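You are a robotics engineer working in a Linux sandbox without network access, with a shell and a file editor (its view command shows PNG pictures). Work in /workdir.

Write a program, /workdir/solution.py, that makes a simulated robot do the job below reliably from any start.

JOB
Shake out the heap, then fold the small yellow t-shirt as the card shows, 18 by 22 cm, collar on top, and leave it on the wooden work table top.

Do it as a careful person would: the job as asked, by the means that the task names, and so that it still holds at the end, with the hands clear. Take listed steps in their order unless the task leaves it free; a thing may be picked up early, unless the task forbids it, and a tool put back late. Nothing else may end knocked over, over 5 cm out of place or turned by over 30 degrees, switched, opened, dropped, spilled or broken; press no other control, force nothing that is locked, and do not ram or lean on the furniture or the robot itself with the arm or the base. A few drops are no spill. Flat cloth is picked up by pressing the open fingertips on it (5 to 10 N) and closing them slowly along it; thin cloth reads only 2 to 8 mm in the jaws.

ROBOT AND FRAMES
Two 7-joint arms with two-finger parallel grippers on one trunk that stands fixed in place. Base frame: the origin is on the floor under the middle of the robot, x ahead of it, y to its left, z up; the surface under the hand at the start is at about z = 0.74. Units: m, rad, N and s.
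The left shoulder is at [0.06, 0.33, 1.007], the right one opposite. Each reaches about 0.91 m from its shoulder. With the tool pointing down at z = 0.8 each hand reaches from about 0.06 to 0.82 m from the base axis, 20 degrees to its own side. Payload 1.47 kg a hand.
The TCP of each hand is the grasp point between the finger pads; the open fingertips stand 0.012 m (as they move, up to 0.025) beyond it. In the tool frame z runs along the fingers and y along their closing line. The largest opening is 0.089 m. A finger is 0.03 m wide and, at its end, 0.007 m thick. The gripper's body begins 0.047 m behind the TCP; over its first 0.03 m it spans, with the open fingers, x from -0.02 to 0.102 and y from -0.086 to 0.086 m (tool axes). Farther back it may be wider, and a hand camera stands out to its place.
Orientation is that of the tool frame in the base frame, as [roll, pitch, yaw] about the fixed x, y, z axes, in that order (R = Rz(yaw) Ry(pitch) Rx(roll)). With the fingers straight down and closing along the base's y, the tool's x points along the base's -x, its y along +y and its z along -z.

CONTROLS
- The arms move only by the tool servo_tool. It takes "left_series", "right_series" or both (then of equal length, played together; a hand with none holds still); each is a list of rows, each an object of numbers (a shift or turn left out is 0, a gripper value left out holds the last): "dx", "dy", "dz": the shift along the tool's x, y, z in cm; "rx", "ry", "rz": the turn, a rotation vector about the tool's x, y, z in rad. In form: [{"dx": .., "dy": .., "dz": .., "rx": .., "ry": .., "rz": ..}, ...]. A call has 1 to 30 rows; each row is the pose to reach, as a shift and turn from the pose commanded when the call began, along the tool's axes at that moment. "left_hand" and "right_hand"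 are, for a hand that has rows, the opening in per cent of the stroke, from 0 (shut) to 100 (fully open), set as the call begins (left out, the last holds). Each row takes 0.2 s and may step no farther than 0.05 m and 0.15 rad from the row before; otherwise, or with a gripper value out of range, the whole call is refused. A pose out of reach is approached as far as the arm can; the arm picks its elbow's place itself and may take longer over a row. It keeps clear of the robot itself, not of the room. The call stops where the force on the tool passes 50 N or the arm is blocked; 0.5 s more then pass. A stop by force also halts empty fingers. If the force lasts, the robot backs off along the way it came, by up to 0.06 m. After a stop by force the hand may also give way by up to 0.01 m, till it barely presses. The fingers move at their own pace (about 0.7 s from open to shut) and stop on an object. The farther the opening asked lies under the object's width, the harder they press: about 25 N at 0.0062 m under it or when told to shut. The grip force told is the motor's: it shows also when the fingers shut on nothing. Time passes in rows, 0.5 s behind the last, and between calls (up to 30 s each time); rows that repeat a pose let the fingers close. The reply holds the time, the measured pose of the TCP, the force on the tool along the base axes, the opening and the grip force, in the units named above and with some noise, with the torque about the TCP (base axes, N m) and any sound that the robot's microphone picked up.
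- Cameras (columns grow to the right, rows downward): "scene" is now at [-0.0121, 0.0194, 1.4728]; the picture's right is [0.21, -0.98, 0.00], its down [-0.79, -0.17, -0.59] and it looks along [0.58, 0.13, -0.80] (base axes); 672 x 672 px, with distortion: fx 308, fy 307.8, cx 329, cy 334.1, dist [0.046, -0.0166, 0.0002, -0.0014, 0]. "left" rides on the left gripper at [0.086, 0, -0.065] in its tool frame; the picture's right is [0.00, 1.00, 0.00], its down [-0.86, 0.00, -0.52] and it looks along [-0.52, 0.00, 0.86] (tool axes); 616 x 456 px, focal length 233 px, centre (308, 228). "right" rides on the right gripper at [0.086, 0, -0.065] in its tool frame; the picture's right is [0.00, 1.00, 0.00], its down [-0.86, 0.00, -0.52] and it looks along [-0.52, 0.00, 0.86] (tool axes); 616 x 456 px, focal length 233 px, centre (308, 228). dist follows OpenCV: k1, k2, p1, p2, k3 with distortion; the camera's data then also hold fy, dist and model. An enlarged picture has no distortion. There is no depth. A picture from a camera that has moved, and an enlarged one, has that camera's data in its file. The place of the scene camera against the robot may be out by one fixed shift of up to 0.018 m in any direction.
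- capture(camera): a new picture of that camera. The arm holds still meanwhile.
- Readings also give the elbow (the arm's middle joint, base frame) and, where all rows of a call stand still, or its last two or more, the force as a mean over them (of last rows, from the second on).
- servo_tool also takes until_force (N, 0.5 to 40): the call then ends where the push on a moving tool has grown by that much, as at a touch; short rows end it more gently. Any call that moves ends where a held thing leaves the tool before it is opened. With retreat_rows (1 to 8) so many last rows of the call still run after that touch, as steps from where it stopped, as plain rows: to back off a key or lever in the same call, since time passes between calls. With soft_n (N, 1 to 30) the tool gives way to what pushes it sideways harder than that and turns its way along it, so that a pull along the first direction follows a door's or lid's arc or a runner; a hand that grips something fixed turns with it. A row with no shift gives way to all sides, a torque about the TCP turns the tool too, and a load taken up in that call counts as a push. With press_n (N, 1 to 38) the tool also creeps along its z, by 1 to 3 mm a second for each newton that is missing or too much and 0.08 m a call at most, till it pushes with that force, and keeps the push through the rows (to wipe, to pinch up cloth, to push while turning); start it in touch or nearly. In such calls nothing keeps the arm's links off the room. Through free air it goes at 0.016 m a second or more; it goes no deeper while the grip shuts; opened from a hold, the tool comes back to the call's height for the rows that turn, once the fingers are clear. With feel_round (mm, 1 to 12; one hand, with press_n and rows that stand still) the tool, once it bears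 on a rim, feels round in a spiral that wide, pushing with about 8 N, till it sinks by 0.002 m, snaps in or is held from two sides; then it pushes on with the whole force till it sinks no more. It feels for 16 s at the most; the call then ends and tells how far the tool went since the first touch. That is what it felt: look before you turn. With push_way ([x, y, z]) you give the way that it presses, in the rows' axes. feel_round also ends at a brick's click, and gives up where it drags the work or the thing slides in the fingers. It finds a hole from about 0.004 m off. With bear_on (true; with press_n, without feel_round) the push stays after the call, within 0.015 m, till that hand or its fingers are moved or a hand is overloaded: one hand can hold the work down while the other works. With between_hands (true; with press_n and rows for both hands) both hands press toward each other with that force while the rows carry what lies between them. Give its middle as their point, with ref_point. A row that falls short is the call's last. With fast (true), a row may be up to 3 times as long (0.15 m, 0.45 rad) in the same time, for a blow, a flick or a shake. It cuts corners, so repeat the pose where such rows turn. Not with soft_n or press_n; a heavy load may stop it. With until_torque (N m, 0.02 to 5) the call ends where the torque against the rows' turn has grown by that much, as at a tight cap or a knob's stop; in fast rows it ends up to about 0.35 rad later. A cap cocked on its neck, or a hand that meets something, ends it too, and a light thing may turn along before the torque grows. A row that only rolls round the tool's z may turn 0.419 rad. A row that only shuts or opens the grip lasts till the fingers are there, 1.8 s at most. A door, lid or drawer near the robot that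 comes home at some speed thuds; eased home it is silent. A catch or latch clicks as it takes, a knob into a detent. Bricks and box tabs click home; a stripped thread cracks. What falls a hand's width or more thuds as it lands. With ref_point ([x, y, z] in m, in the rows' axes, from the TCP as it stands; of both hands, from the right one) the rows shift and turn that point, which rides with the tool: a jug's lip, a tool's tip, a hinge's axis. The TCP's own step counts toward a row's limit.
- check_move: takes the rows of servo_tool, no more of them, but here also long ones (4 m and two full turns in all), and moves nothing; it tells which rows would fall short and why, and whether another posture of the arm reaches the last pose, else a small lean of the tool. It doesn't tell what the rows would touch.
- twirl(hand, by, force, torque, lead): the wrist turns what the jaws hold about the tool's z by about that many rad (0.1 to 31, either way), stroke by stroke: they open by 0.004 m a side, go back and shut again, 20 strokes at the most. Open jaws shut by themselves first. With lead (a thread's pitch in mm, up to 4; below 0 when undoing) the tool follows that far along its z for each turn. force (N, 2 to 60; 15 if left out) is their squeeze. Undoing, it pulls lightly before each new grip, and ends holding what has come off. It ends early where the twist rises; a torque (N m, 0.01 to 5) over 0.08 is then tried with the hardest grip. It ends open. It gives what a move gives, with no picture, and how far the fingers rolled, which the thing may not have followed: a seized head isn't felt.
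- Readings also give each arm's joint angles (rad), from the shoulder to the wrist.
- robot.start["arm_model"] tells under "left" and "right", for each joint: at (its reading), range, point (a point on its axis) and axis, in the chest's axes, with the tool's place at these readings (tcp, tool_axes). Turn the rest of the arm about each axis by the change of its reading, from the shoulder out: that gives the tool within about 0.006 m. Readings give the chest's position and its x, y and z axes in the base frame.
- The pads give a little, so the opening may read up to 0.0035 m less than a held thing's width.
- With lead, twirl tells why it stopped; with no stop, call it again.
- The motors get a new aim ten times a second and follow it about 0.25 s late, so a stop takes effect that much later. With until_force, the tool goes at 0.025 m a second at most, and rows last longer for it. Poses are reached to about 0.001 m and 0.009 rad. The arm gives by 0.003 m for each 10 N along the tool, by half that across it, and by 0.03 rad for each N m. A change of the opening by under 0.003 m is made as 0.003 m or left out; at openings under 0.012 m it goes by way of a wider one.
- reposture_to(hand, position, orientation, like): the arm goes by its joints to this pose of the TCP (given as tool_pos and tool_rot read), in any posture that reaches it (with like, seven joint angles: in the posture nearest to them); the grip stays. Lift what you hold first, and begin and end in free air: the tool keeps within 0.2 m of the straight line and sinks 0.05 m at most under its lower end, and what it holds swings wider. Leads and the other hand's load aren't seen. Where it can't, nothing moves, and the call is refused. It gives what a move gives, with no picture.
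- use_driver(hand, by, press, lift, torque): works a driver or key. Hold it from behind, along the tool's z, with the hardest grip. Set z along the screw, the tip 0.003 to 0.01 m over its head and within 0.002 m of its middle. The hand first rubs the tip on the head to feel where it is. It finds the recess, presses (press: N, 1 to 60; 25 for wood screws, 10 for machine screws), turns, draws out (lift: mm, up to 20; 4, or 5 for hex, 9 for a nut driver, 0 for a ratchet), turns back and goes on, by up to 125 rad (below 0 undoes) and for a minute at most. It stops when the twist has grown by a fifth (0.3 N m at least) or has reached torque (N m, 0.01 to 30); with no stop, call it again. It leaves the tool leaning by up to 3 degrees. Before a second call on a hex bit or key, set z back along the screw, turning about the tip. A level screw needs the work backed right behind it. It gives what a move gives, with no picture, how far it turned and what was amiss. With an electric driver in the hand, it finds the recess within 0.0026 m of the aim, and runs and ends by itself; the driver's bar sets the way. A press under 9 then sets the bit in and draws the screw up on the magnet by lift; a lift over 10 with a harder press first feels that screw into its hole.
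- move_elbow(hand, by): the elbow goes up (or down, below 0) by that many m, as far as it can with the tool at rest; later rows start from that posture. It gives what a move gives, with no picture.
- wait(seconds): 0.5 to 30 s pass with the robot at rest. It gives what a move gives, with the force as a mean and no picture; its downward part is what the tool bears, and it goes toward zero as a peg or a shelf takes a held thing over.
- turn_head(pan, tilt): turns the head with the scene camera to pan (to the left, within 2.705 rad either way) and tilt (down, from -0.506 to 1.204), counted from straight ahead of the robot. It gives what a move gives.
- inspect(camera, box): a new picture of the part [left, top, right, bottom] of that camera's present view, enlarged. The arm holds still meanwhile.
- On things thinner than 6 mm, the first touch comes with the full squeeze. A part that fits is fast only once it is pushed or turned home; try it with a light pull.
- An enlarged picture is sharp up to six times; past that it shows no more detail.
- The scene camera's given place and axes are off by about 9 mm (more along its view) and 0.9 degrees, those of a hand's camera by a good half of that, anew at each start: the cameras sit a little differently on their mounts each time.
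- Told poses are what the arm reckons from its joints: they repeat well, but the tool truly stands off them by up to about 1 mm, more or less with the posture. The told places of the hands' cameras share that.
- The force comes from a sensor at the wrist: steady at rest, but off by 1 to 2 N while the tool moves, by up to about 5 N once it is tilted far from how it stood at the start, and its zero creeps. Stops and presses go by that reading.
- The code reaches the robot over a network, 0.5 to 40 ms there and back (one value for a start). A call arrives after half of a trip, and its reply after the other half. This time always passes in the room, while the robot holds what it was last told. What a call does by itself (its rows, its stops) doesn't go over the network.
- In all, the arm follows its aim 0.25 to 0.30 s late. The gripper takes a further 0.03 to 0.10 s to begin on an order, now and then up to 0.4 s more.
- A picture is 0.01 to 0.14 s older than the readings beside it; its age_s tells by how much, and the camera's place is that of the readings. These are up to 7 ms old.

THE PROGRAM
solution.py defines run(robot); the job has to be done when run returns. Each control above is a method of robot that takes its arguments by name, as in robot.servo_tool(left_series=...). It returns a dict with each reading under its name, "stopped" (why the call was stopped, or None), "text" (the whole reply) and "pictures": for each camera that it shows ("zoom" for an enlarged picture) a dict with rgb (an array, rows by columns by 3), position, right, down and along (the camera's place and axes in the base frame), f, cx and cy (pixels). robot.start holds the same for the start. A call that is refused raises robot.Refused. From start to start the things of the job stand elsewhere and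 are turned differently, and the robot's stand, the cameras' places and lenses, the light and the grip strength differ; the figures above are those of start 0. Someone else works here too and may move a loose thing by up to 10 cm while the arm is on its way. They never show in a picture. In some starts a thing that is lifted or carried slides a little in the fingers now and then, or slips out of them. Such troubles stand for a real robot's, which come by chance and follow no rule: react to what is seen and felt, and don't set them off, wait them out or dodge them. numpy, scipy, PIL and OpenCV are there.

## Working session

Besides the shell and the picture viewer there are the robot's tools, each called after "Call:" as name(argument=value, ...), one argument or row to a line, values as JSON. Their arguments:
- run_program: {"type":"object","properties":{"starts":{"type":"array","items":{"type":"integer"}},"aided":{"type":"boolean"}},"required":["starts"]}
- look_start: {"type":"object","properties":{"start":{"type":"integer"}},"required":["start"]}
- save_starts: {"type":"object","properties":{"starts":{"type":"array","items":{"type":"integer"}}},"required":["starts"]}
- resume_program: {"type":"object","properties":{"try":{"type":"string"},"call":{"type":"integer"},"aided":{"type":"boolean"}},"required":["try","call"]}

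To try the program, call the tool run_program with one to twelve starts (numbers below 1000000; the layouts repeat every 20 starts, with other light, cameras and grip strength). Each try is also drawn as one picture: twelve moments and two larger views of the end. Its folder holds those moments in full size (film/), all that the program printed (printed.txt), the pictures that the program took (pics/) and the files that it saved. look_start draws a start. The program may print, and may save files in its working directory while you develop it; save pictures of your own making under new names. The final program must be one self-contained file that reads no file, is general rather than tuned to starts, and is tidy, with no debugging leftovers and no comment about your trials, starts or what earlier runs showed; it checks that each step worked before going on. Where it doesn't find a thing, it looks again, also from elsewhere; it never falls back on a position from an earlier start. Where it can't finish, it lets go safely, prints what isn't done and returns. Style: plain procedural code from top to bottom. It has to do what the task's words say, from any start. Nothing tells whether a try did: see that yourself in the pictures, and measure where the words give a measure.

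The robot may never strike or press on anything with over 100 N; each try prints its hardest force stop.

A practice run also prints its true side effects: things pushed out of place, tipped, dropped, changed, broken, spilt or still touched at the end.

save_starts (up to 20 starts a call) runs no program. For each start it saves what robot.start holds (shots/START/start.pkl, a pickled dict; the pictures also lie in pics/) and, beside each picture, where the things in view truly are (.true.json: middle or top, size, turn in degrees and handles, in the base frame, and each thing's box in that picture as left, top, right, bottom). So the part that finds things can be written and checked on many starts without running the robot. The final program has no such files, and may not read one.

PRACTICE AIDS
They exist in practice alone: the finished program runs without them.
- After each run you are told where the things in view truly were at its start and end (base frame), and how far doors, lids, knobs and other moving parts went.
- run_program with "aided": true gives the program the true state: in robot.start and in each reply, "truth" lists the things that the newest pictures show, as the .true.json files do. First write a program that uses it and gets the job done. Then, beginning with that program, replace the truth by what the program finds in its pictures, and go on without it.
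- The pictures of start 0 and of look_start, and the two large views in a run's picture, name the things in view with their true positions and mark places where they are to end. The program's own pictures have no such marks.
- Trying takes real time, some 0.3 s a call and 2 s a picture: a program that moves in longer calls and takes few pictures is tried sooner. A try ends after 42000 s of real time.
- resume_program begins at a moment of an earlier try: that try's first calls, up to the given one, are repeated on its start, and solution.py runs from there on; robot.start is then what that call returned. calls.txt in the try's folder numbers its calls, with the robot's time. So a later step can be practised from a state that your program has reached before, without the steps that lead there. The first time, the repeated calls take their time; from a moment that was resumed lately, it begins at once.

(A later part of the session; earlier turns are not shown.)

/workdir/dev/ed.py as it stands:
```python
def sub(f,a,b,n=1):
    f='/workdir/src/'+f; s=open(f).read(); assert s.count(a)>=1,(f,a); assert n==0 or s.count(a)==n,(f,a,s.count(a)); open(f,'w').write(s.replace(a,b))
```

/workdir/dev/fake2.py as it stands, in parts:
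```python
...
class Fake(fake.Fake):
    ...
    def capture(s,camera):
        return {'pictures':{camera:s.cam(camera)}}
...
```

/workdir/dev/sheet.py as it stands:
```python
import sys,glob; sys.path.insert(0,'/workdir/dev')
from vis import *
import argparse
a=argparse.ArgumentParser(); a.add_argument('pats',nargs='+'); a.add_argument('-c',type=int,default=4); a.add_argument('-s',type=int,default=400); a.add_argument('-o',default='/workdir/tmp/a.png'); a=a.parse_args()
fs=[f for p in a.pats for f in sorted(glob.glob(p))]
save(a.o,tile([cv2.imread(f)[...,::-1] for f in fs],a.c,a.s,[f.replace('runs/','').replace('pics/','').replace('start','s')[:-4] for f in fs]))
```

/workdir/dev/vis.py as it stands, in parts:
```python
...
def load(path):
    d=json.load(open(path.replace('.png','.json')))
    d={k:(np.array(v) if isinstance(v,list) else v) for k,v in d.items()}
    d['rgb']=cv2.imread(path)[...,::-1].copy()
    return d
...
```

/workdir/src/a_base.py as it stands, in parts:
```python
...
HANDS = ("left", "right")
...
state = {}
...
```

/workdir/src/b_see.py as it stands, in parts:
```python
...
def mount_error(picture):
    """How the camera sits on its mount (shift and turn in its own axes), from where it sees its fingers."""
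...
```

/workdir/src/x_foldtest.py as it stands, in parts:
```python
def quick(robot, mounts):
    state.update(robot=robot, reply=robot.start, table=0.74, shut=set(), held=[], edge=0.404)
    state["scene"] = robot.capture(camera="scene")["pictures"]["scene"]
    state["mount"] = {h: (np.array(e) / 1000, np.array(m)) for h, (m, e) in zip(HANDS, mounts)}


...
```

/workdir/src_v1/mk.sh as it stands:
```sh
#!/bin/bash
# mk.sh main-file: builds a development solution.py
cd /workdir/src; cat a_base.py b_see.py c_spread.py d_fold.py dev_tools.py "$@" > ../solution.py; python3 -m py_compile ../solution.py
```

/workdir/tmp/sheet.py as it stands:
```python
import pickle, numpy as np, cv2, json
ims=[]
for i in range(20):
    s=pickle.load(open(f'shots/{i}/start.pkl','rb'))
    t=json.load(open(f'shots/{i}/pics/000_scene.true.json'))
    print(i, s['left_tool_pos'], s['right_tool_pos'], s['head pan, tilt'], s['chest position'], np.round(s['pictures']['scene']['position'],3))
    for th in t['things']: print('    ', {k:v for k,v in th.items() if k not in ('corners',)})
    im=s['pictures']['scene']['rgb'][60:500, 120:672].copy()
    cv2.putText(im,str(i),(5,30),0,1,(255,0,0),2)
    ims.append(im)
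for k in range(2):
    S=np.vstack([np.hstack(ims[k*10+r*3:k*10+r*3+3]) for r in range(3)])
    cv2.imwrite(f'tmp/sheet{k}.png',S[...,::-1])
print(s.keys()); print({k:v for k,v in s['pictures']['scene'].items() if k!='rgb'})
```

```bash
cd /workdir; cat src/c_spread.py
```

```text
# ---------------------------------------------------------------- getting ready

def get_ready():
    """Bring the arms to a handy posture, set the cameras right and find the table's height and front edge."""
    robot = state["robot"]
    for hand in HANDS:
        take_posture(hand, at((0.55, 0.22 * SIDE[hand]), 0.3), down())
    state["reply"] = robot.turn_head(pan=0.0, tilt=0.75)
    state["scene"] = robot.capture(camera="scene")["pictures"]["scene"]
    state["mount"] = {}
    for x, y in ((0.74, 0.0), (0.70, -0.12), (0.76, 0.1)):
        go_and_rest(lookout(x, y, 0.62))
        for hand in set(HANDS) - set(state["mount"]):
            found = mount_error(robot.capture(camera=hand)["pictures"][hand])
            if found:
                state["mount"][hand] = found
        if len(state["mount"]) == 2:
            break
    else:
        raise Trouble("the hand cameras do not show the fingers clearly")
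    shirt = look()
    state["edge"] = front_edge(shirt["views"])
    log("edge", state["edge"])  #dev
    if V.get("no_touch"): return  #dev
    spots = [np.array([state["edge"] + 0.12, y]) for y in (-0.3, -0.15, 0.15, 0.3)]
    spot = max(spots, key=lambda xy: np.linalg.norm(nearest(shirt["outline"], xy) - xy))
    hand = "left" if spot[1] > 0 else "right"
    travel([{h: aside(h) for h in HANDS} | {hand: (at(spot, 0.09), down())}], 0.1, 30, fast=True)
    travel([{hand: (at(spot, 0.035), down())}], 0.03)
    travel([{hand: (at(spot, -0.035), down())}], 0.005, until_force=4)
    if not state["reply"]["stopped"]:
        raise Trouble("the table top was not felt")
    report("touch")  #dev
    state["table"] = tip(hand)[2] + 0.0003 * max(state["reply"][hand + "_wrist_force"][2], 0)
    log("table", state["table"])  #dev
    travel([raised([hand], 0.09)])


# ---------------------------------------------------------------- shaking out and spreading

def inward(shirt, point):
    near = GRID[shirt["mask"] & (np.linalg.norm(GRID - point, axis=-1) < 0.04)]
    return unit(near.mean(0) - point)


def in_reach(points):
    """Which points lie on the table where one hand or the other can pinch them."""
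    far = np.hypot(points[..., 0] - 0.06, abs(points[..., 1]) - 0.33)
    return (points[..., 0] > state["edge"] + 0.012) & (far < 0.88)


def lay_in_line(hand):
    """Let the shirt hang from one hand, shake it and lay it out along the table."""
    side, x = SIDE[hand], state["edge"] + 0.13
    top, axes = pose(hand, at((x, 0.25 * side), 0.61), 0.0, 0.5)
    shake = [{hand: (top - UP * drop, axes), "step": 0.14} for drop in (0.11, 0, 0, 0.11, 0, 0)]
    travel([raised([hand], 0.06), {hand: (top, axes)}] + shake, 0.085, fast=True)
    report("  hanging")  #dev
    travel([{hand: pose(hand, at((x, 0.16 * side), 0.47), -0.3 * side, 0.4)},
            {hand: pose(hand, at((x + 0.01, -0.28 * side), 0.02), -0.9 * side)}], 0.065, fast=True)
    state["held"] = [tip(hand)[:2]]
    let_go()


def hang_by(shirt, point):
    hand = "left" if point[1] > -0.02 else "right"
    into = inward(shirt, point)
    pinch({hand: pinch_pose(hand, point + 0.018 * into, angle_of(into))})
    lay_in_line(hand)


def give_way(hand, turn):
    """How far the nearer hand of a pair leans, to stay under the other arm when the pair is turned."""
    return 0.38 * max(np.sin(turn) * SIDE[hand], 0) ** 3


def pair_poses(first, second):
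    """Pinches at two places, closing across the line between them, each with the hand that suits it."""
    options = []
    for left, right in ((first, second), (second, first)):
        line = angle_of(left - right)
        if np.sin(line) > -0.25:
            poses = {hand: pinch_pose(hand, xy, line, give_way(hand, line - np.pi / 2))
                     for hand, xy in zip(HANDS, (left, right))}
            if all(reaches(hand, *hover(poses, 0.03)[hand]) for hand in HANDS):
                options.append((min(gap(poses), gap(hover(poses, 0.11))), poses))
    room, poses = max(options, key=lambda option: option[0], default=(0, None))
    return poses if room > 0.13 else None


def pair(x, height, half, y=0.0, turn=0.0):
    """Both hands on a level line through (x, y), turned from straight across by turn."""
    line = way(np.pi / 2 + turn) * half
    return {hand: pose(hand, at(np.array([x, y]) + line * SIDE[hand], height), state["headings"][hand] + turn,
                       give_way(hand, turn)) for hand in HANDS}


def pull():
    forces = [np.array(state["reply"][hand + "_wrist_force"]) for hand in HANDS]
    return float((forces[1] - forces[0]) @ unit(tip("left") - tip("right")) / 2)


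def lift_pair(depth, most):
    """Lift the shirt in both hands, draw its upper edge taut and shake it; gives half the distance of the hands."""
    line = (tip("left") - tip("right"))[:2]
    turn = wrap(angle_of(line) - np.pi / 2)
    state["headings"] = {hand: np.pi / 2 * np.sign(wrap(heading_of(hand) - turn)) for hand in HANDS}
    half = min(np.linalg.norm(line) / 2, most) - 0.008
    middle = (tip("left") + tip("right"))[:2] / 2
    x, height = state["edge"] + 0.02, depth + 0.06
    halfway = pair((middle[0] + x) / 2, height / 2 + 0.03, half, middle[1] / 2, turn / 2)
    travel([raised(HANDS, 0.05), halfway, pair(x, height, half)], 0.075, fast=True)
    report("  raised")  #dev
    slack = min(pull(), 1.5)
    while pull() < slack + 0.8 and half < most:
        half += 0.008 if half > most - 0.04 and most < 0.2 else 0.012
        travel([pair(x, height, half)])
        log("   half", half, "pull", pull())  #dev
    half -= min(0.008, max(pull() - slack - 1.2, 0) * 0.002)
    travel([pair(x, height - drop, half) for drop in (0.08, 0, 0, 0.08, 0, 0)], 0.14, fast=True)
    report("  shaken")  #dev
    shot(at((x, 0), height - 0.17), 0.33, "pair")  #dev
    return half


def drag_out(depth, half, step):
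    """Lower the hanging shirt in front of the table and draw it over the edge, so that it lies smooth."""
    edge = state["edge"]
    end = edge + 0.035 + depth
    travel([pair(edge - 0.025, depth - 0.02, half), pair(edge - 0.03, 0.13, half), pair(edge + 0.09, 0.05, half),
            pair(end - 0.04, 0.03, half), dict(pair(end, 0.018, half), step=0.03)], step, fast=step > 0.047)
    report("  laid")  #dev
    state["held"] = [tip(hand)[:2] for hand in HANDS]
    let_go()


def change_hands(half):
    """Lay the held edge down pointing away from the robot, and take it again with the hands changed over."""
    turn = np.pi / 2 if state["headings"]["left"] < 0 else -np.pi / 2
    side, x = np.sign(turn), state["edge"] + 0.06 + half
    travel([pair(x - 0.06, 0.42, half, 0.26 * side, 0.5 * turn), pair(x - 0.02, 0.22, half, 0.17 * side, 0.75 * turn),
            pair(x, 0.06, half, 0.04 * side, turn), dict(pair(x, 0.018, half, -0.02 * side, turn), step=0.03)],
           0.06, fast=True)
    spots = {hand: tip(other)[:2] - (0, BITE * side) for hand, other in zip(HANDS, HANDS[::-1])}
    let_go()
    shirt = look()
    mark("swap", shirt, list(spots.values()))  #dev
    edges = {hand: nearest(shirt["outline"], spot) for hand, spot in spots.items()}
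    if any(np.linalg.norm(edges[hand] - spots[hand]) > 0.03 for hand in HANDS):
        raise Trouble("the shoulders are not where they were laid")
    pinch({hand: pinch_pose(hand, edge + (0, 0.004 * side), 0.0, give_way(hand, -turn))
           for hand, edge in edges.items()})


def hold_shoulders(poses):
    """Take the shirt by its shoulders and lay it face down, with the hem toward the robot."""
    depth = PLACES["shoulder"][0] - BITE
    pinch(poses)
    half = lift_pair(depth, 0.175)
    if print_faces_robot((tip("left") + tip("right")) / 2 - UP * 0.08):
        change_hands(half)
        half = lift_pair(depth, 0.175)
    drag_out(depth, half, 0.046)


def hold_and_lay(poses, depth, most):
    pinch(poses)
    drag_out(depth, lift_pair(depth, most), 0.06)


def edge_poses(shirt, fit, name):
    """Pinches on both shoulders or both hem corners, if they lie free."""
    points = [free_place(shirt, fit, name, side) for side in (1, -1)]
    if points[0] is None or points[1] is None or not in_reach(np.array(points)).all():
        return None
    line = unit(points[0] - points[1])
    into = across(line) * np.sign(across(line) @ (placed(fit, MIDDLE) - points[0]))
    inset = 0.012 if name == "hem" else 0.0
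    spots = []
    for point, side in zip(points, (1, -1)):
        offsets = shirt["outline"] - (point - line * side * inset)
        close = offsets[(abs(offsets @ line) < 0.003) & (abs(offsets @ into) < 0.03)] @ into
        spots.append(point - line * side * inset + into * (0.004 + (close.min() if len(close) else 0)))
    return pair_poses(*spots)


def tip_poses(shirt, first, second):
    return pair_poses(*(point + 0.018 * inward(shirt, point) for point in (first, second)))


def is_new(points):
    """Whether one of these points is well away from where the hands last held the shirt."""
    return any(all(np.linalg.norm(point - held) > 0.1 for held in state["held"]) for point in points)


def longest_chord(shirt, new):
    """The two points of the outline that lie farthest apart; if new, not the two that were last held."""
    points = shirt["outline"][in_reach(shirt["outline"])][::2]
    lengths = np.linalg.norm(points[:, None] - points, axis=-1)
    if new:
        lengths *= np.array([is_new([point]) for point in points])[:, None]
    first, second = np.unravel_index(np.argmax(lengths), lengths.shape)
    return points[first], points[second], lengths[first, second]


def far_corners(shirt, fit):
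    """Pinches on a sleeve and the hem corner across from it, or on both sleeves, where they lie free."""
    for names, sides in ((("hem", "sleeve"), (1, -1)), (("hem", "sleeve"), (-1, 1)), (("sleeve", "sleeve"), (1, -1)),
                         (("hem", "sleeve"), (1, 1)), (("hem", "sleeve"), (-1, -1))):
        points = [free_place(shirt, fit, name, side) for name, side in zip(names, sides)]
        if all(p is not None and in_reach(p) for p in points) and is_new(points):
            if np.linalg.norm(points[0] - points[1]) > 0.28:
                return tip_poses(shirt, *points)
    return None


def open_further(shirt, fit, share, done):
    """Do the one hold that promises most for the shirt as it lies, and name it."""
    known = share > (0.87 if done[-1] in ("corners", "hem", "shoulders") else 0.92)
    note = "%.2f a%.3f" % (share, shirt["mask"].sum() * CELL ** 2)  #dev
    if known and (poses := edge_poses(shirt, fit, "shoulder")):
        mark("shoulders", shirt, [p[0] for p in poses.values()], fit, note)  #dev
        hold_shoulders(poses)
        return "shoulders"
    if known and (poses := edge_poses(shirt, fit, "hem")):
        mark("hem", shirt, [p[0] for p in poses.values()], fit, note)  #dev
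        hold_and_lay(poses, HALF[:, 0].max() - BITE, 0.165)
        return "hem"
    poses = far_corners(shirt, fit) if known else None
    first, second, length = longest_chord(shirt, done[-1] != "line")
    note += " l%.2f" % length  #dev
    if not poses and done[-1] != "heap" and length > (0.3 if done[-2:] == ["line", "line"] else 0.45):
        poses = tip_poses(shirt, first, second)
    if poses:
        mark("corners", shirt, [p[0] for p in poses.values()], fit, note)  #dev
        hold_and_lay(poses, 0.33, 0.275)
        return "corners"
    points = shirt["outline"][in_reach(shirt["outline"])]
    away_from = state["held"] or [GRID[shirt["mask"]].mean(0)]
    distance = np.min([np.linalg.norm(points - place, axis=1) for place in away_from], 0)
    mark("line", shirt, [points[np.argmax(distance)]], fit, note)  #dev
    hang_by(shirt, points[np.argmax(distance)])
    return "line"


def recover():
    """After a slip or a stop, lay down whatever a hand still holds."""
    holding = [hand for hand in HANDS if holds(hand)]
    empty = [hand for hand in HANDS if hand not in holding[:1]]
    state["shut"], state["held"] = set(holding[:1]), []
    travel([raised(empty, 0.002), raised(empty, 0.004), raised(empty, 0.1)], opening=60)
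    travel([{hand: aside(hand) for hand in empty}])
    if holding:
        lay_in_line(holding[0])
```

```bash
cd /workdir; cat src/d_fold.py; cat src/dev_tools.py; cat src/x_foldtest.py; cat src/x_both.py
```

```text
# ---------------------------------------------------------------- measuring the flat shirt

def local(points, frame):
    """Points as (along, across) in frame = (origin, angle)."""
    return (points - frame[0]) @ np.array([way(frame[1]), across(way(frame[1]))]).T


def world(point, frame):
    return frame[0] + point[0] * way(frame[1]) + point[1] * across(way(frame[1]))


def border(shirt, frame, axis, side, stations):
    """How far the shirt reaches along one axis of the frame, to one side, at stations on the other axis."""
    points = local(shirt["outline"], frame)
    reach = [points[abs(points[:, 1 - axis] - s) < 0.003, axis] * side for s in stations]
    if sum(len(r) > 0 for r in reach) < 0.7 * len(reach):
        raise Trouble("an edge of the shirt is not where it should be")
    return side * np.array([r.max() + CELL / 2 if len(r) else np.nan for r in reach])


def side_line(shirt, frame, side, length):
    """Slope and offset of the line that most of a side edge lies on, and how far the rest stands out from it."""
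    stations = np.arange(0.03, length, 0.01)
    values = border(shirt, frame, 1, side, stations)
    line = least_squares(lambda p: np.nan_to_num(np.polyval(p, stations) - values), (0.0, np.nanmedian(values)),
                         loss="soft_l1", f_scale=0.002).x
    return line, np.nanmax((values - np.polyval(line, stations)) * side)


def near_end(shirt, frame, v=0.0, spread=0.07):
    return np.nanmedian(border(shirt, frame, 0, -1, v + np.linspace(-spread, spread, 9)))


def far_end(shirt, frame):
    return np.nanmax(border(shirt, frame, 0, 1, np.arange(-0.07, 0.071, 0.005)))


def squared(shirt, frame, line):
    """The frame laid along this line, with its origin at the near end of the shirt."""
    frame = world((0, line[1]), frame), frame[1] + np.arctan(line[0])
    return world((near_end(shirt, frame), 0), frame), frame[1]


def centred(shirt, frame, length):
    """The frame laid midway between the side edges, and the widths at both ends of that length."""
    left, right = (side_line(shirt, frame, side, length)[0] for side in (1, -1))
    return squared(shirt, frame, (left + right) / 2), np.polyval(left - right, (0, length))


# ---------------------------------------------------------------- folding

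def arc(start, end, rise, share):
    """A point on the way of a fold, which leaves start and comes down on end."""
    return start + (end - start) * (1 - np.cos(np.pi * share)) / 2 + UP * rise * np.sin(np.pi * share)


def fold_side(shirt, frame, deeper, side, crease):
    """Take the sleeve and the hem corner of one side and lay them in, over a crease given as a line."""
    far_hand, near_hand = HANDS if side > 0 else HANDS[::-1]
    points = local(shirt["outline"], frame) * (1, side)
    sleeve = points[points[:, 1] > points[:, 1].max() - 0.006].mean(0)
    stations = {near_hand: near_end(shirt, frame, 0.125 * side, 0.015) + 0.018, far_hand: sleeve[0] + V.get("tip", 0.002)}
    poses, ends, rises = {}, {}, {}
    for hand, u in stations.items():
        jaws = side * np.nanmean(border(shirt, frame, 1, side, u + np.array([-0.008, 0, 0.008]))) - INSET - deeper
        jaws -= 0.006 * (hand == near_hand)
        width = side * np.polyval(crease, u)
        poses[hand] = pinch_pose(hand, world((u, side * jaws), frame), frame[1], 0.08)
        height = 0.022 if hand == near_hand or side < 0 else 0.028
        ends[hand] = at(world((local(poses[hand][0][:2], frame)[0], side * (2 * width - jaws + V.get("slack", 0.028))), frame), height)
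        rises[hand] = 0.55 * (jaws - DRAW - width)
        log("   side", hand, "u", u, "jaws", jaws, "width", width)  #dev
    mark("side", shirt, [p[0] for p in poses.values()] + list(ends.values()))  #dev
    pinch(poses)
    starts = {hand: tip(hand) for hand in HANDS}
    sweep = -side * across(way(frame[1])) * 0.04
    stations = []
    for share in np.linspace(0, 1, 10)[1:]:
        points = {hand: arc(starts[hand], ends[hand], rises[hand], share) for hand in HANDS}
        swing = np.array([0.08, 0.0]) + np.array([0.32, 0.5 * side]) * min(2 * share, 1)
        tilt = down(frame[1], np.linalg.norm(swing), frame[1] + angle_of(swing))
        ahead = pose(far_hand, points[far_hand] + np.append(sweep, 0) * share, frame[1], 0.08, frame[1])[1]
        stations.append({near_hand: (points[near_hand], tilt), far_hand: (points[far_hand], ahead)})
    travel(stations[:4], 0.047)
    travel(stations[4:], 0.047)
    report("  folded")  #dev
    shot(at((0.72, 0), 0), 0.17, "side_held")  #dev
    let_go(45, sweep)
    travel([{hand: pose(hand, tip(hand) + (0, 0.18 * SIDE[hand], 0.02), 0.0) for hand in HANDS}], 0.1, fast=True)


def close_pair(frame, u, height, half, lean=0.0):
    """Both hands side by side across the strip, closing along it, with their cameras turned outward."""
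    poses = {}
    for hand in HANDS:
        point, heading = at(world((u, half * SIDE[hand]), frame), height), frame[1] + SIDE[hand] * np.pi / 2
        for forward in np.arange(lean, 1.0, 0.02):
            swing = forward * way(frame[1]) - 0.04 * way(heading)
            axes = down(heading, np.linalg.norm(swing), angle_of(swing))
            if reaches(hand, point + (0.03, 0, 0), axes):
                break
        poses[hand] = point, axes
    return poses


def fold_hem(shirt, frame, deeper):
    """Take the hem at both corners and lay it on the collar."""
    half = WIDTH / 2 - 0.017
    hem = np.mean([near_end(shirt, frame, v, 0.008) for v in (-half, half)])
    poses = close_pair(frame, hem + INSET + deeper, 0.004, half, V.get("hem_lean", 0.08))
    mark("strip", shirt, [p[0] for p in poses.values()])  #dev
    pinch(poses)
    travel([close_pair(frame, hem + u, height, half)
            for u, height in ((0, 0.03), (-0.04, 0.18), (0.06, 0.165), (0.14, 0.14))])
    held = combine([plan_view(hand, 0.006) for hand in HANDS])
    if held is None:
        raise Trouble("the collar is not to be seen")
    mark("midway", held)  #dev
    shot(at((0.55, 0), 0.05), 0.22, "midway")  #dev
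    collar = far_end(held, frame)
    log("   collar seen", collar, "hem", hem)  #dev
    if not 0.25 < collar - hem < 0.39:
        raise Trouble("the collar is not where it should be")
    end = collar - V.get("short", 0.008) - BITE - deeper
    travel([close_pair(frame, end - back, height, half) for back, height in ((0.05, 0.09), (0.012, 0.052), (0, 0.032))],
           0.035)
    report("  folded")  #dev
    shot(at((0.6, 0), 0), 0.17, "hem_held")  #dev
    let_go(45, way(frame[1]) * 0.035)


def turn_over(shirt, frame, deeper):
    """Take the folded shirt by its crease, let it hang and draw it back onto the table on its other face."""
    half = WIDTH / 2 - 0.02
    crease = np.mean([near_end(shirt, frame, v, 0.008) for v in (-half, half)])
    poses = close_pair(frame, crease + V.get("deep", 0.008) + deeper, 0.015, half, V.get("turn_lean", 0.16))
    mark("packet", shirt, [p[0] for p in poses.values()])  #dev
    pinch(poses, V.get("open", 55), 8)
    edge = (state["edge"] - frame[0][0]) / np.cos(frame[1])
    travel([close_pair(frame, u, height, half) for u, height in
            ((crease, 0.05), (crease - 0.02, 0.15), (edge, 0.25), (edge - 0.035, 0.25))])
    shot(at((0.4, 0), 0.15), 0.17, "hanging")  #dev
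    travel([close_pair(frame, edge + u, height, half) for u, height in
            ((-0.04, 0.11), (0.07, 0.06), (0.24, 0.042), (0.27, 0.03))], 0.04)
    report("  turned")  #dev
    shot(at((0.58, 0), 0), 0.17, "turn_held")  #dev
    let_go(60, way(frame[1]) * 0.03)


def do_fold(step, shirt, frame, *more):
    """Make one fold; where a pinch takes no cloth, look again and pinch a little deeper."""
    for deeper in (0.0, 0.007, 0.014):
        try:
            return step(shirt, frame, deeper, *more)
        except Missed:
            log("MISSED"); report("  missed")  #dev
            let_go()
            shirt = look()
    raise Trouble("the shirt could not be pinched")


def check(good, fault):
    if not good:
        log("FAULT", fault)  #dev
        if V.get("lenient"): return  #dev
        raise Trouble(fault)


def fold(shirt, frame):
    """The steps of the card, each checked with a look."""
    frame, widths = centred(shirt, frame, 0.22)
    sizes("flat", shirt, frame, 0.44)  #dev
    do_fold(fold_side, shirt, frame, -1, (0, -WIDTH / 2))

    shirt = look()
    frame = squared(shirt, frame, side_line(shirt, frame, 1, 0.22)[0] - (0, widths.mean() / 2))
    sizes("one", shirt, frame, 0.44)  #dev
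    crease, stray = side_line(shirt, frame, -1, 0.40)
    log("   crease", np.polyval(crease, (0, 0.4)), stray)  #dev
    check(max(abs(np.polyval(crease, (0, 0.4)) + WIDTH / 2)) < 0.02 and stray < 0.008, "the first side lies askew")
    do_fold(fold_side, shirt, frame, 1, crease + (0, WIDTH))

    shirt = look(0.008)
    frame, widths = centred(shirt, frame, 0.40)
    sizes("two", shirt, frame, 0.44)  #dev
    log("   widths", widths)  #dev
    check(max(abs(widths - WIDTH)) < 0.016, "the sides are not folded in to the right width")
    do_fold(fold_hem, shirt, frame)

    shirt = look(0.012, 0.56)
    frame, widths = centred(shirt, squared(shirt, frame, (0, 0)), 0.19)
    sizes("three", shirt, frame, 0.22)  #dev
    log("   widths", widths, "length", far_end(shirt, frame))  #dev
    check(abs(far_end(shirt, frame) - LENGTH) < 0.02, "the hem does not lie on the collar")
    do_fold(turn_over, shirt, frame)

    shirt = look(0.012, 0.54)
    frame, widths = centred(shirt, squared(shirt, frame, (0, 0)), 0.19)
    sizes("end", shirt, frame, 0.22)  #dev
    log("   widths", widths, "length", far_end(shirt, frame), "print", len(shirt["print"]))  #dev
import time, traceback
LOG = open("log.txt", "w", buffering=1)
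V = {}


def log(*a):
    print(*[np.round(x, 3).tolist() if isinstance(x, (np.ndarray, float)) else x for x in a], file=LOG)


def report(tag=""):
    r = state["reply"]
    log(tag, "t", r["time"], *[f"| {h[0]} {np.round(tip(h), 3).tolist()} F {r[h+'_wrist_force']} w {r[h+'_grip_width']}" for h in HANDS])
    log("        Q", r["left_joint angles"], r["right_joint angles"])
    for t in r.get("truth", []):
        if "own_corners" in t:
            log("     T", "H", t["own_corners"][:2], "S", t["own_corners"][2:], "N", t["neck"], "open", t["lies_open"], "top", t["top_z"], {k: v for k, v in t.items() if k not in ("name", "own_corners", "neck", "lies_open", "top_z", "corners", "centre", "box")})


def dump(name, rgb):
    state["n"] = state.get("n", 0) + 1
    cv2.imwrite("d%02d_%s.jpg" % (state["n"], name), np.ascontiguousarray(rgb[..., ::-1]))


def shot(centre, half, name):
    pic = state["scene"]
    c = project(pic, centre)
    h = half * pic["f"] / ((np.array(centre) - pic["position"]) @ pic["along"])
    dump(name, state["robot"].inspect(camera="scene", box=[int(b) for b in np.clip([c[0] - h, c[1] - h, c[0] + h, c[1] + h], 0, 672)])["pictures"]["zoom"]["rgb"])


def picture_of(shirt, points=(), fit=None, text=""):
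    (a, va), (b, vb) = shirt["views"][:2]
    im = cv2.resize(np.where((((GRID[..., 1] > 0) & va) | ~vb)[..., None], a, b), None, fx=2, fy=2, interpolation=cv2.INTER_CUBIC)
    px = lambda p: tuple(int(round(v)) for v in ((LEFT - p[1]) / CELL * 2 + 0.5, (FAR - p[0]) / CELL * 2 + 0.5))
    for p in shirt["outline"]:
        im[px(p)[::-1]] = (0, 255, 255)
    if fit is not None:
        e = rim(PATTERN, 0.006)
        for p, d in zip(folded(fit, e), beyond(fit, e)):
            cv2.circle(im, px(p), 1, (255, 0, 255) if d > 0 else (0, 0, 255), -1)
    for p in points:
        cv2.circle(im, px(p), 7, (255, 0, 0), 2)
    for t in state.get("reply", {}).get("truth", []):
        if "own_corners" in t:
            for k, p in zip("HHSSN", t["own_corners"] + [t["neck"]]):
                cv2.circle(im, px(p), 3, (255, 255, 255), -1)
                cv2.putText(im, k, px(p), 0, 0.7, (255, 255, 255), 2)
    im = np.ascontiguousarray(im[:, 180:940])
    cv2.putText(im, text, (5, 22), 0, 0.7, (255, 255, 255), 2)
    return im


def mark(name, shirt, points=(), fit=None, text=""):
    dump(name, picture_of(shirt, points, fit, text))
    np.savez_compressed("m%02d_%s.npz" % (state["n"], name), mask=shirt["mask"], outline=shirt["outline"], ink=shirt["print"])


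def sizes(name, shirt, frame, length):
    log("##", name, "frame", frame[0], frame[1])
    mark(name, shirt)
    shot(at(world((length / 2, 0), frame), 0), length * 0.55 + 0.04, name)
    try:
        st = np.arange(0.01, length, 0.02)
        log("   L", border(shirt, frame, 1, 1, st)); log("   R", border(shirt, frame, 1, -1, st))
        st = np.arange(-0.08, 0.081, 0.02)
        log("   near", border(shirt, frame, 0, -1, st)); log("   far", border(shirt, frame, 0, 1, st))
    except Trouble:
        pass


def quick(robot, mounts):
    state.update(robot=robot, reply=robot.start, table=0.74, shut=set(), held=[], edge=0.404)
    state["scene"] = robot.capture(camera="scene")["pictures"]["scene"]
    state["mount"] = {h: (np.array(e) / 1000, np.array(m)) for h, (m, e) in zip(HANDS, mounts)}


def from_strip(stage):
    frame = (np.array([0.42, -0.009]), 0.067)
    if stage <= 2:
        shirt = look(0.008)
        frame, widths = centred(shirt, frame, 0.40)
        do_fold(fold_hem, shirt, frame)
    shirt = look(0.012, 0.56)
    frame, widths = centred(shirt, squared(shirt, frame, (0, 0)), 0.19)
    sizes("three", shirt, frame, 0.22)
    log("   widths", widths, "length", far_end(shirt, frame))
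    do_fold(turn_over, shirt, frame)
    shirt = look(0.012, 0.54)
    frame, widths = centred(shirt, squared(shirt, frame, (0, 0)), 0.19)
    sizes("end", shirt, frame, 0.22)
    log("   widths", widths, "length", far_end(shirt, frame), "print", len(shirt["print"]))


def run(robot):
    try:
        log("start", time.strftime("%H:%M:%S"))
        V.update(lenient=True)
        quick(robot, [([-95.75, 59.25, 77.75, 58.5], [4.428, -3.697, -4.424, 0.336, 1.612, 1.492]),
                      ([-95.75, 60.5, 102.0, 62.0], [-1.391, -1.007, 9.753, 1.072, -1.345, -3.469])])
        from_strip(2)
    except Exception:
        log(traceback.format_exc())
        print("CRASH")
    log("end", time.strftime("%H:%M:%S"))

def test_spread(robot):
    state.update(robot=robot, reply=robot.start, table=0.74, shut=set(), held=[])
    get_ready()
    done = ["heap"]
    for _ in range(7):
        shirt = look()
        fit, share = fit_pattern(shirt)
        log("==", done, share, fit, state["others"][:3], time.strftime("%H:%M:%S"))
        if done[-1] == "shoulders" and share > 0.88:
            break
        try:
            done.append(open_further(shirt, fit, share, done))
        except Trouble as e:
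            log("TROUBLE", e); report("trouble")
            recover()
            done.append("heap")
    else:
        shirt = look(); fit, share = fit_pattern(shirt)
    mark("last", shirt, [], fit, "%.2f" % share)
    shot(at((0.64, 0), 0), 0.3, "last")


def run(robot):
    try:
        log("start", time.strftime("%H:%M:%S"))
        (test if robot.start["time"] > 1 else test_spread)(robot)
    except Exception:
        log(traceback.format_exc())
        print("CRASH")
    log("end", time.strftime("%H:%M:%S"))
```

```bash
cd /workdir; ls runs/009_start3 runs/009_start3/pics | head -80; grep -n mount runs/009_start3/log.txt runs/007_start3/log.txt; head -12 runs/009_start3/calls.txt | cut -c1-160; sed -n 130,140p runs/009_start3/calls.txt | cut -c1-160
```

```text
runs/009_start3:
calls.txt
d01_flat.jpg
d02_flat.jpg
d03_side.jpg
d04_side_held.jpg
d05_one.jpg
d06_one.jpg
d07_side.jpg
d08_side.jpg
d09_side_held.jpg
d10_two.jpg
d11_two.jpg
d12_strip.jpg
d13_midway.jpg
d14_midway.jpg
film
film.png
log.txt
m01_flat.npz
m03_side.npz
m05_one.npz
m07_side.npz
m08_side.npz
m10_two.npz
m12_strip.npz
m13_midway.npz
pics
printed.txt
solution.py

runs/009_start3/pics:
107_scene.json
107_scene.png
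110_left.json
110_left.png
111_right.json
111_right.png
114_left.json
114_left.png
115_right.json
115_right.png
119_left.json
119_left.png
120_right.json
120_right.png
121_zoom.json
121_zoom.png
129_zoom.json
129_zoom.png
137_left.json
137_left.png
138_right.json
138_right.png
139_zoom.json
139_zoom.png
148_left.json
148_left.png
149_right.json
149_right.png
157_zoom.json
157_zoom.png
165_left.json
165_left.png
166_right.json
166_right.png
167_zoom.json
167_zoom.png
173_left.json
173_left.png
174_right.json
174_right.png
175_zoom.json
175_zoom.png
runs/009_start3/log.txt:4:   mount [-95.75, 60.5, 102.0, 62.25] [-1.398, -1.054, 9.753, 1.081, -1.505, -4.065] 4.736
runs/009_start3/log.txt:5:   mount [-95.5, 59.25, 77.75, 58.5] [4.373, -3.739, -4.588, 0.329, 1.596, 1.496] 2.432
runs/007_start3/log.txt:4:   mount [-95.75, 59.25, 77.75, 58.5] [4.428, -3.697, -4.424, 0.336, 1.612, 1.492] 2.376
runs/007_start3/log.txt:5:   mount [-95.75, 60.5, 102.0, 62.0] [-1.391, -1.007, 9.753, 1.072, -1.345, -3.469] 4.566
1 4.0 s reposture_to
2 7.7 s reposture_to
3 8.8 s turn_head
4 8.8 s capture
5 10.0 s servo_tool
6 10.7 s servo_tool
7 10.7 s capture
8 10.8 s capture
9 12.9 s servo_tool
10 14.9 s servo_tool
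11 16.2 s servo_tool
12 18.5 s servo_tool
130 178.9 s servo_tool
131 181.9 s servo_tool
132 184.1 s servo_tool
133 187.3 s reposture_to
134 188.9 s servo_tool
135 188.9 s capture
136 188.9 s capture
137 189.0 s inspect
138 190.8 s servo_tool
139 192.2 s servo_tool
140 193.5 s servo_tool
```

```bash
cd /workdir; cat > tmp/mm.py <<'E'
import sys, json, numpy as np
from PIL import Image
src = open('/workdir/src/a_base.py').read() + open('/workdir/src/b_see.py').read()
g = {}
exec(src, g); g['log'] = lambda *a: print(*[np.round(x,2).tolist() if isinstance(x,np.ndarray) else x for x in a])
for f in sys.argv[1:]:
    print(f); g['mount_error']({"rgb": np.array(Image.open(f).convert("RGB")), "f": json.load(open(f[:-4]+'.json')).get('f',233)})
E
python3 tmp/mm.py runs/009_start3/pics/110_left.png runs/009_start3/pics/111_right.png; cat runs/009_start3/pics/110_left.json
```

```text
runs/009_start3/pics/110_left.png
   mount [-95.75, 60.5, 102.0, 62.25] [-1.4, -1.05, 9.75, 1.08, -1.5, -4.06] 4.735558919650988
runs/009_start3/pics/111_right.png
   mount [-95.5, 59.25, 77.75, 58.5] [4.37, -3.74, -4.59, 0.33, 1.6, 1.5] 2.4315648244680905
{"position": [0.7578, 0.1499, 1.2223], "right": [-0.0037, -1.0, -0.0004], "down": [-0.9971, 0.0037, -0.0765], "along": [0.0765, 0.0002, -0.9971], "f": 232.9, "cx": 308.0, "cy": 228.0, "age_s": 0.043}
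```

```bash
cd /workdir; cat dev/ed.py; python3 - <<'E'
import sys; sys.path.insert(0,'dev')
from ed import sub
sub('src/x_foldtest.py','''        quick(robot, [([-95.75, 59.25, 77.75, 58.5], [4.428, -3.697, -4.424, 0.336, 1.612, 1.492]),
                      ([-95.75, 60.5, 102.0, 62.0], [-1.391, -1.007, 9.753, 1.072, -1.345, -3.469])])''','''        quick(robot, [([-95.75, 60.5, 102.0, 62.25], [-1.398, -1.054, 9.753, 1.081, -1.505, -4.065]),
                      ([-95.5, 59.25, 77.75, 58.5], [4.373, -3.739, -4.588, 0.329, 1.596, 1.496])])''')
sub('src/c_spread.py','''        for hand in set(HANDS) - set(state["mount"]):
            found = mount_error(robot.capture(camera=hand)["pictures"][hand])
            if found:
''','''        for hand in HANDS:
            found = hand not in state["mount"] and mount_error(robot.capture(camera=hand)["pictures"][hand])
            if found:
''')
E
src/mk.sh x_foldtest.py; grep -n "##\|frame" runs/009_start3/log.txt | head
```

```text
def sub(f,a,b,n=1):
    f='/workdir/src/'+f; s=open(f).read(); assert s.count(a)>=1,(f,a); assert n==0 or s.count(a)==n,(f,a,s.count(a)); open(f,'w').write(s.replace(a,b))
18:## flat frame [0.428, -0.008] 0.032
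51:## one frame [0.425, -0.021] 0.048
107:## two frame [0.42, -0.009] 0.067
130:    do_fold(fold_hem, shirt, frame)
133:    return step(shirt, frame, deeper, *more)
Traceback (most recent call last):
  File "<stdin>", line 3, in <module>
  File "/workdir/dev/ed.py", line 2, in sub
    f='/workdir/src/'+f; s=open(f).read(); assert s.count(a)>=1,(f,a); assert n==0 or s.count(a)==n,(f,a,s.count(a)); open(f,'w').write(s.replace(a,b))
                           ~~~~^^^
FileNotFoundError: [Errno 2] No such file or directory: '/workdir/src/src/x_foldtest.py'
```

Call:
resume_program(
  try="009_start3",
  call=134,
  aided=true,
)

```text
start 3: the program ran to its end; ended at 203 s after 10 calls; force stops 0; side effects: fair tee is still touched; picture: runs/010_start3/film.png
truly, at the start (base frame, m): wooden work table top top [0.805, -0.105, 0.74], turned -90.0 degrees; small yellow t-shirt middle [0.579, 0.152, 0.774], its own corners (two of the hem, then the upper outer ends) [[0.648, 0.152, 0.742], [0.591, 0.152, 0.741], [0.55, 0.246, 0.741], [0.638, 0.07, 0.745]], the middle of its top edge [0.488, 0.157, 0.741], 21% lying open
truly, at the end (base frame, m): wooden work table top top [0.805, -0.105, 0.74], turned -90.0 degrees; small yellow t-shirt middle [0.566, -0.011, 0.768], its own corners (two of the hem, then the upper outer ends) [[0.553, -0.022, 0.877], [0.579, 0.037, 0.854], [0.63, -0.056, 0.765], [0.621, 0.018, 0.755]], the middle of its top edge [0.713, 0.001, 0.742], 31% lying open
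CRASH
```

```bash
cd /workdir; cat runs/010_start3/log.txt | cut -c1-260; ls runs/010_start3; python3 dev/sheet.py 'runs/010_start3/d*.jpg' -c 3 -s 560
```

```text
start 12:04:55
      servo 1 rows 0.8 s 2 real   
      servo 1 rows 0.7 s 2 real   
look t 191.5 | l [0.621, 0.149, 1.1] F [0.7, 0.1, 0.2] w 0.0887 | r [0.619, -0.15, 1.1] F [0.0, 0.1, 0.2] w 0.0887
        Q [0.429, 0.113, -0.077, 1.562, -0.113, 1.161, 0.382] [0.363, 0.103, -0.005, 1.576, -0.129, 1.152, 0.393]
     T H [[0.432, -0.028, 0.75], [0.429, 0.003, 0.757]] S [[0.764, -0.039, 0.765], [0.757, 0.035, 0.755]] N [0.849, 0.017, 0.742] open 0.49 top 0.768 {}
      servo 6 rows 2.7 s 7 real   
      servo 4 rows 2.1 s 19 real   
      servo 4 rows 1.4 s 25 real   
  pressed t 197.7 | l [0.415, 0.061, 0.743] F [-0.1, 0.0, 1.9] w 0.0352 | r [0.425, -0.084, 0.743] F [-0.6, 0.0, 1.4] w 0.0359
        Q [0.579, 0.25, 0.068, 2.428, -0.115, 0.377, 2.384] [0.473, 0.239, 0.112, 2.445, -0.072, 0.37, 2.145]
     T H [[0.432, -0.028, 0.75], [0.429, 0.002, 0.757]] S [[0.764, -0.039, 0.765], [0.757, 0.035, 0.755]] N [0.849, 0.017, 0.742] open 0.49 top 0.768 {}
      servo 3 rows 1.9 s 45 real   
  closed t 199.6 | l [0.416, 0.061, 0.744] F [-0.1, 0.0, 5.8] w 0.0011 | r [0.427, -0.083, 0.744] F [-0.4, 0.7, 5.2] w 0.0032
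        Q [0.579, 0.25, 0.068, 2.428, -0.115, 0.374, 2.382] [0.471, 0.237, 0.113, 2.445, -0.068, 0.368, 2.143]
     T H [[0.418, -0.03, 0.752], [0.412, 0.001, 0.758]] S [[0.748, -0.041, 0.765], [0.741, 0.033, 0.755]] N [0.833, 0.015, 0.742] open 0.49 top 0.768 {}
      servo 10 rows 3.3 s 68 real   
Traceback (most recent call last):
  File "solution.py", line 1035, in run
    from_strip(2)
    ~~~~~~~~~~^^^
  File "solution.py", line 1017, in from_strip
    do_fold(fold_hem, shirt, frame)
    ~~~~~~~^^^^^^^^^^^^^^^^^^^^^^^^
  File "solution.py", line 889, in do_fold
    return step(shirt, frame, deeper, *more)
  File "solution.py", line 848, in fold_hem
    travel([close_pair(frame, hem + u, height, half)
    ~~~~~~^^^^^^^^^^^^^^^^^^^^^^^^^^^^^^^^^^^^^^^^^^
  File "solution.py", line 183, in travel
    play(paths, opening, **options)
    ~~~~^^^^^^^^^^^^^^^^^^^^^^^^^^^
  File "solution.py", line 161, in play
    raise Missed("a pinch took no cloth") if opening == 0 else Trouble("a hand has lost the cloth")
<run_path>.Trouble: a hand has lost the cloth

end 12:07:48
calls.txt
d01_strip.jpg
film
film.png
log.txt
m01_strip.npz
pics
printed.txt
solution.py
```

View /workdir/tmp/a.png

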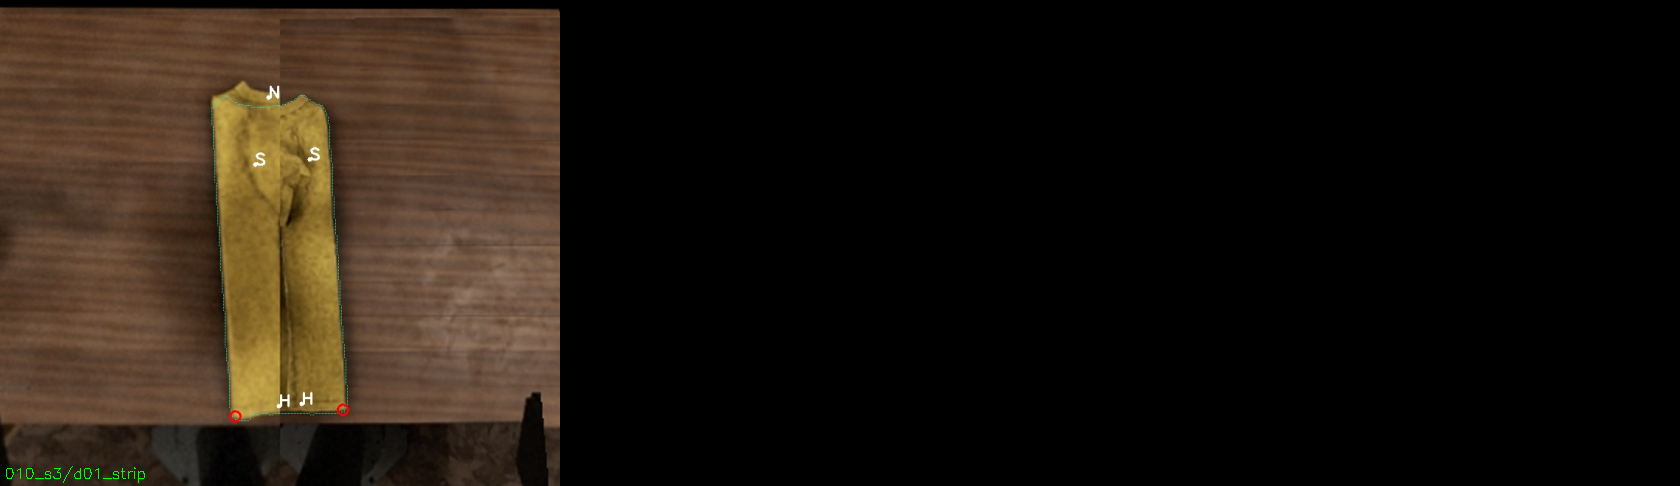

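```bash
cd /workdir; python3 - <<'E'
import sys; sys.path.insert(0,'dev')
from ed import sub
sub('x_foldtest.py','''        quick(robot, [([-95.75, 59.25, 77.75, 58.5], [4.428, -3.697, -4.424, 0.336, 1.612, 1.492]),
                      ([-95.75, 60.5, 102.0, 62.0], [-1.391, -1.007, 9.753, 1.072, -1.345, -3.469])])''','''        quick(robot, [([-95.75, 60.5, 102.0, 62.25], [-1.398, -1.054, 9.753, 1.081, -1.505, -4.065]),
                      ([-95.5, 59.25, 77.75, 58.5], [4.373, -3.739, -4.588, 0.329, 1.596, 1.496])])''')
sub('c_spread.py','''        for hand in set(HANDS) - set(state["mount"]):
            found = mount_error(robot.capture(camera=hand)["pictures"][hand])
            if found:
''','''        for hand in HANDS:
            found = hand not in state["mount"] and mount_error(robot.capture(camera=hand)["pictures"][hand])
            if found:
''')
E
src/mk.sh x_foldtest.py && grep -n "quick(robot, \[" -A1 solution.py
```

```text
1033:        quick(robot, [([-95.75, 60.5, 102.0, 62.25], [-1.398, -1.054, 9.753, 1.081, -1.505, -4.065]),
1034-                      ([-95.5, 59.25, 77.75, 58.5], [4.373, -3.739, -4.588, 0.329, 1.596, 1.496])])
```

Call:
resume_program(
  try="009_start3",
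  call=134,
  aided=true,
)

```text
start 3: the program ran to its end; ended at 232 s after 35 calls; force stops 0; side effects: none; picture: runs/011_start3/film.png
truly, at the start (base frame, m): wooden work table top top [0.805, -0.105, 0.74], turned -90.0 degrees; small yellow t-shirt middle [0.579, 0.152, 0.774], its own corners (two of the hem, then the upper outer ends) [[0.648, 0.152, 0.742], [0.591, 0.152, 0.741], [0.55, 0.246, 0.741], [0.638, 0.07, 0.745]], the middle of its top edge [0.488, 0.157, 0.741], 21% lying open
truly, at the end (base frame, m): wooden work table top top [0.805, -0.105, 0.74], turned -90.0 degrees; small yellow t-shirt middle [0.595, 0.007, 0.752], its own corners (two of the hem, then the upper outer ends) [[0.497, -0.058, 0.746], [0.514, 0.055, 0.747], [0.553, -0.047, 0.749], [0.558, 0.03, 0.757]], the middle of its top edge [0.474, 0.004, 0.742], 29% lying open
```

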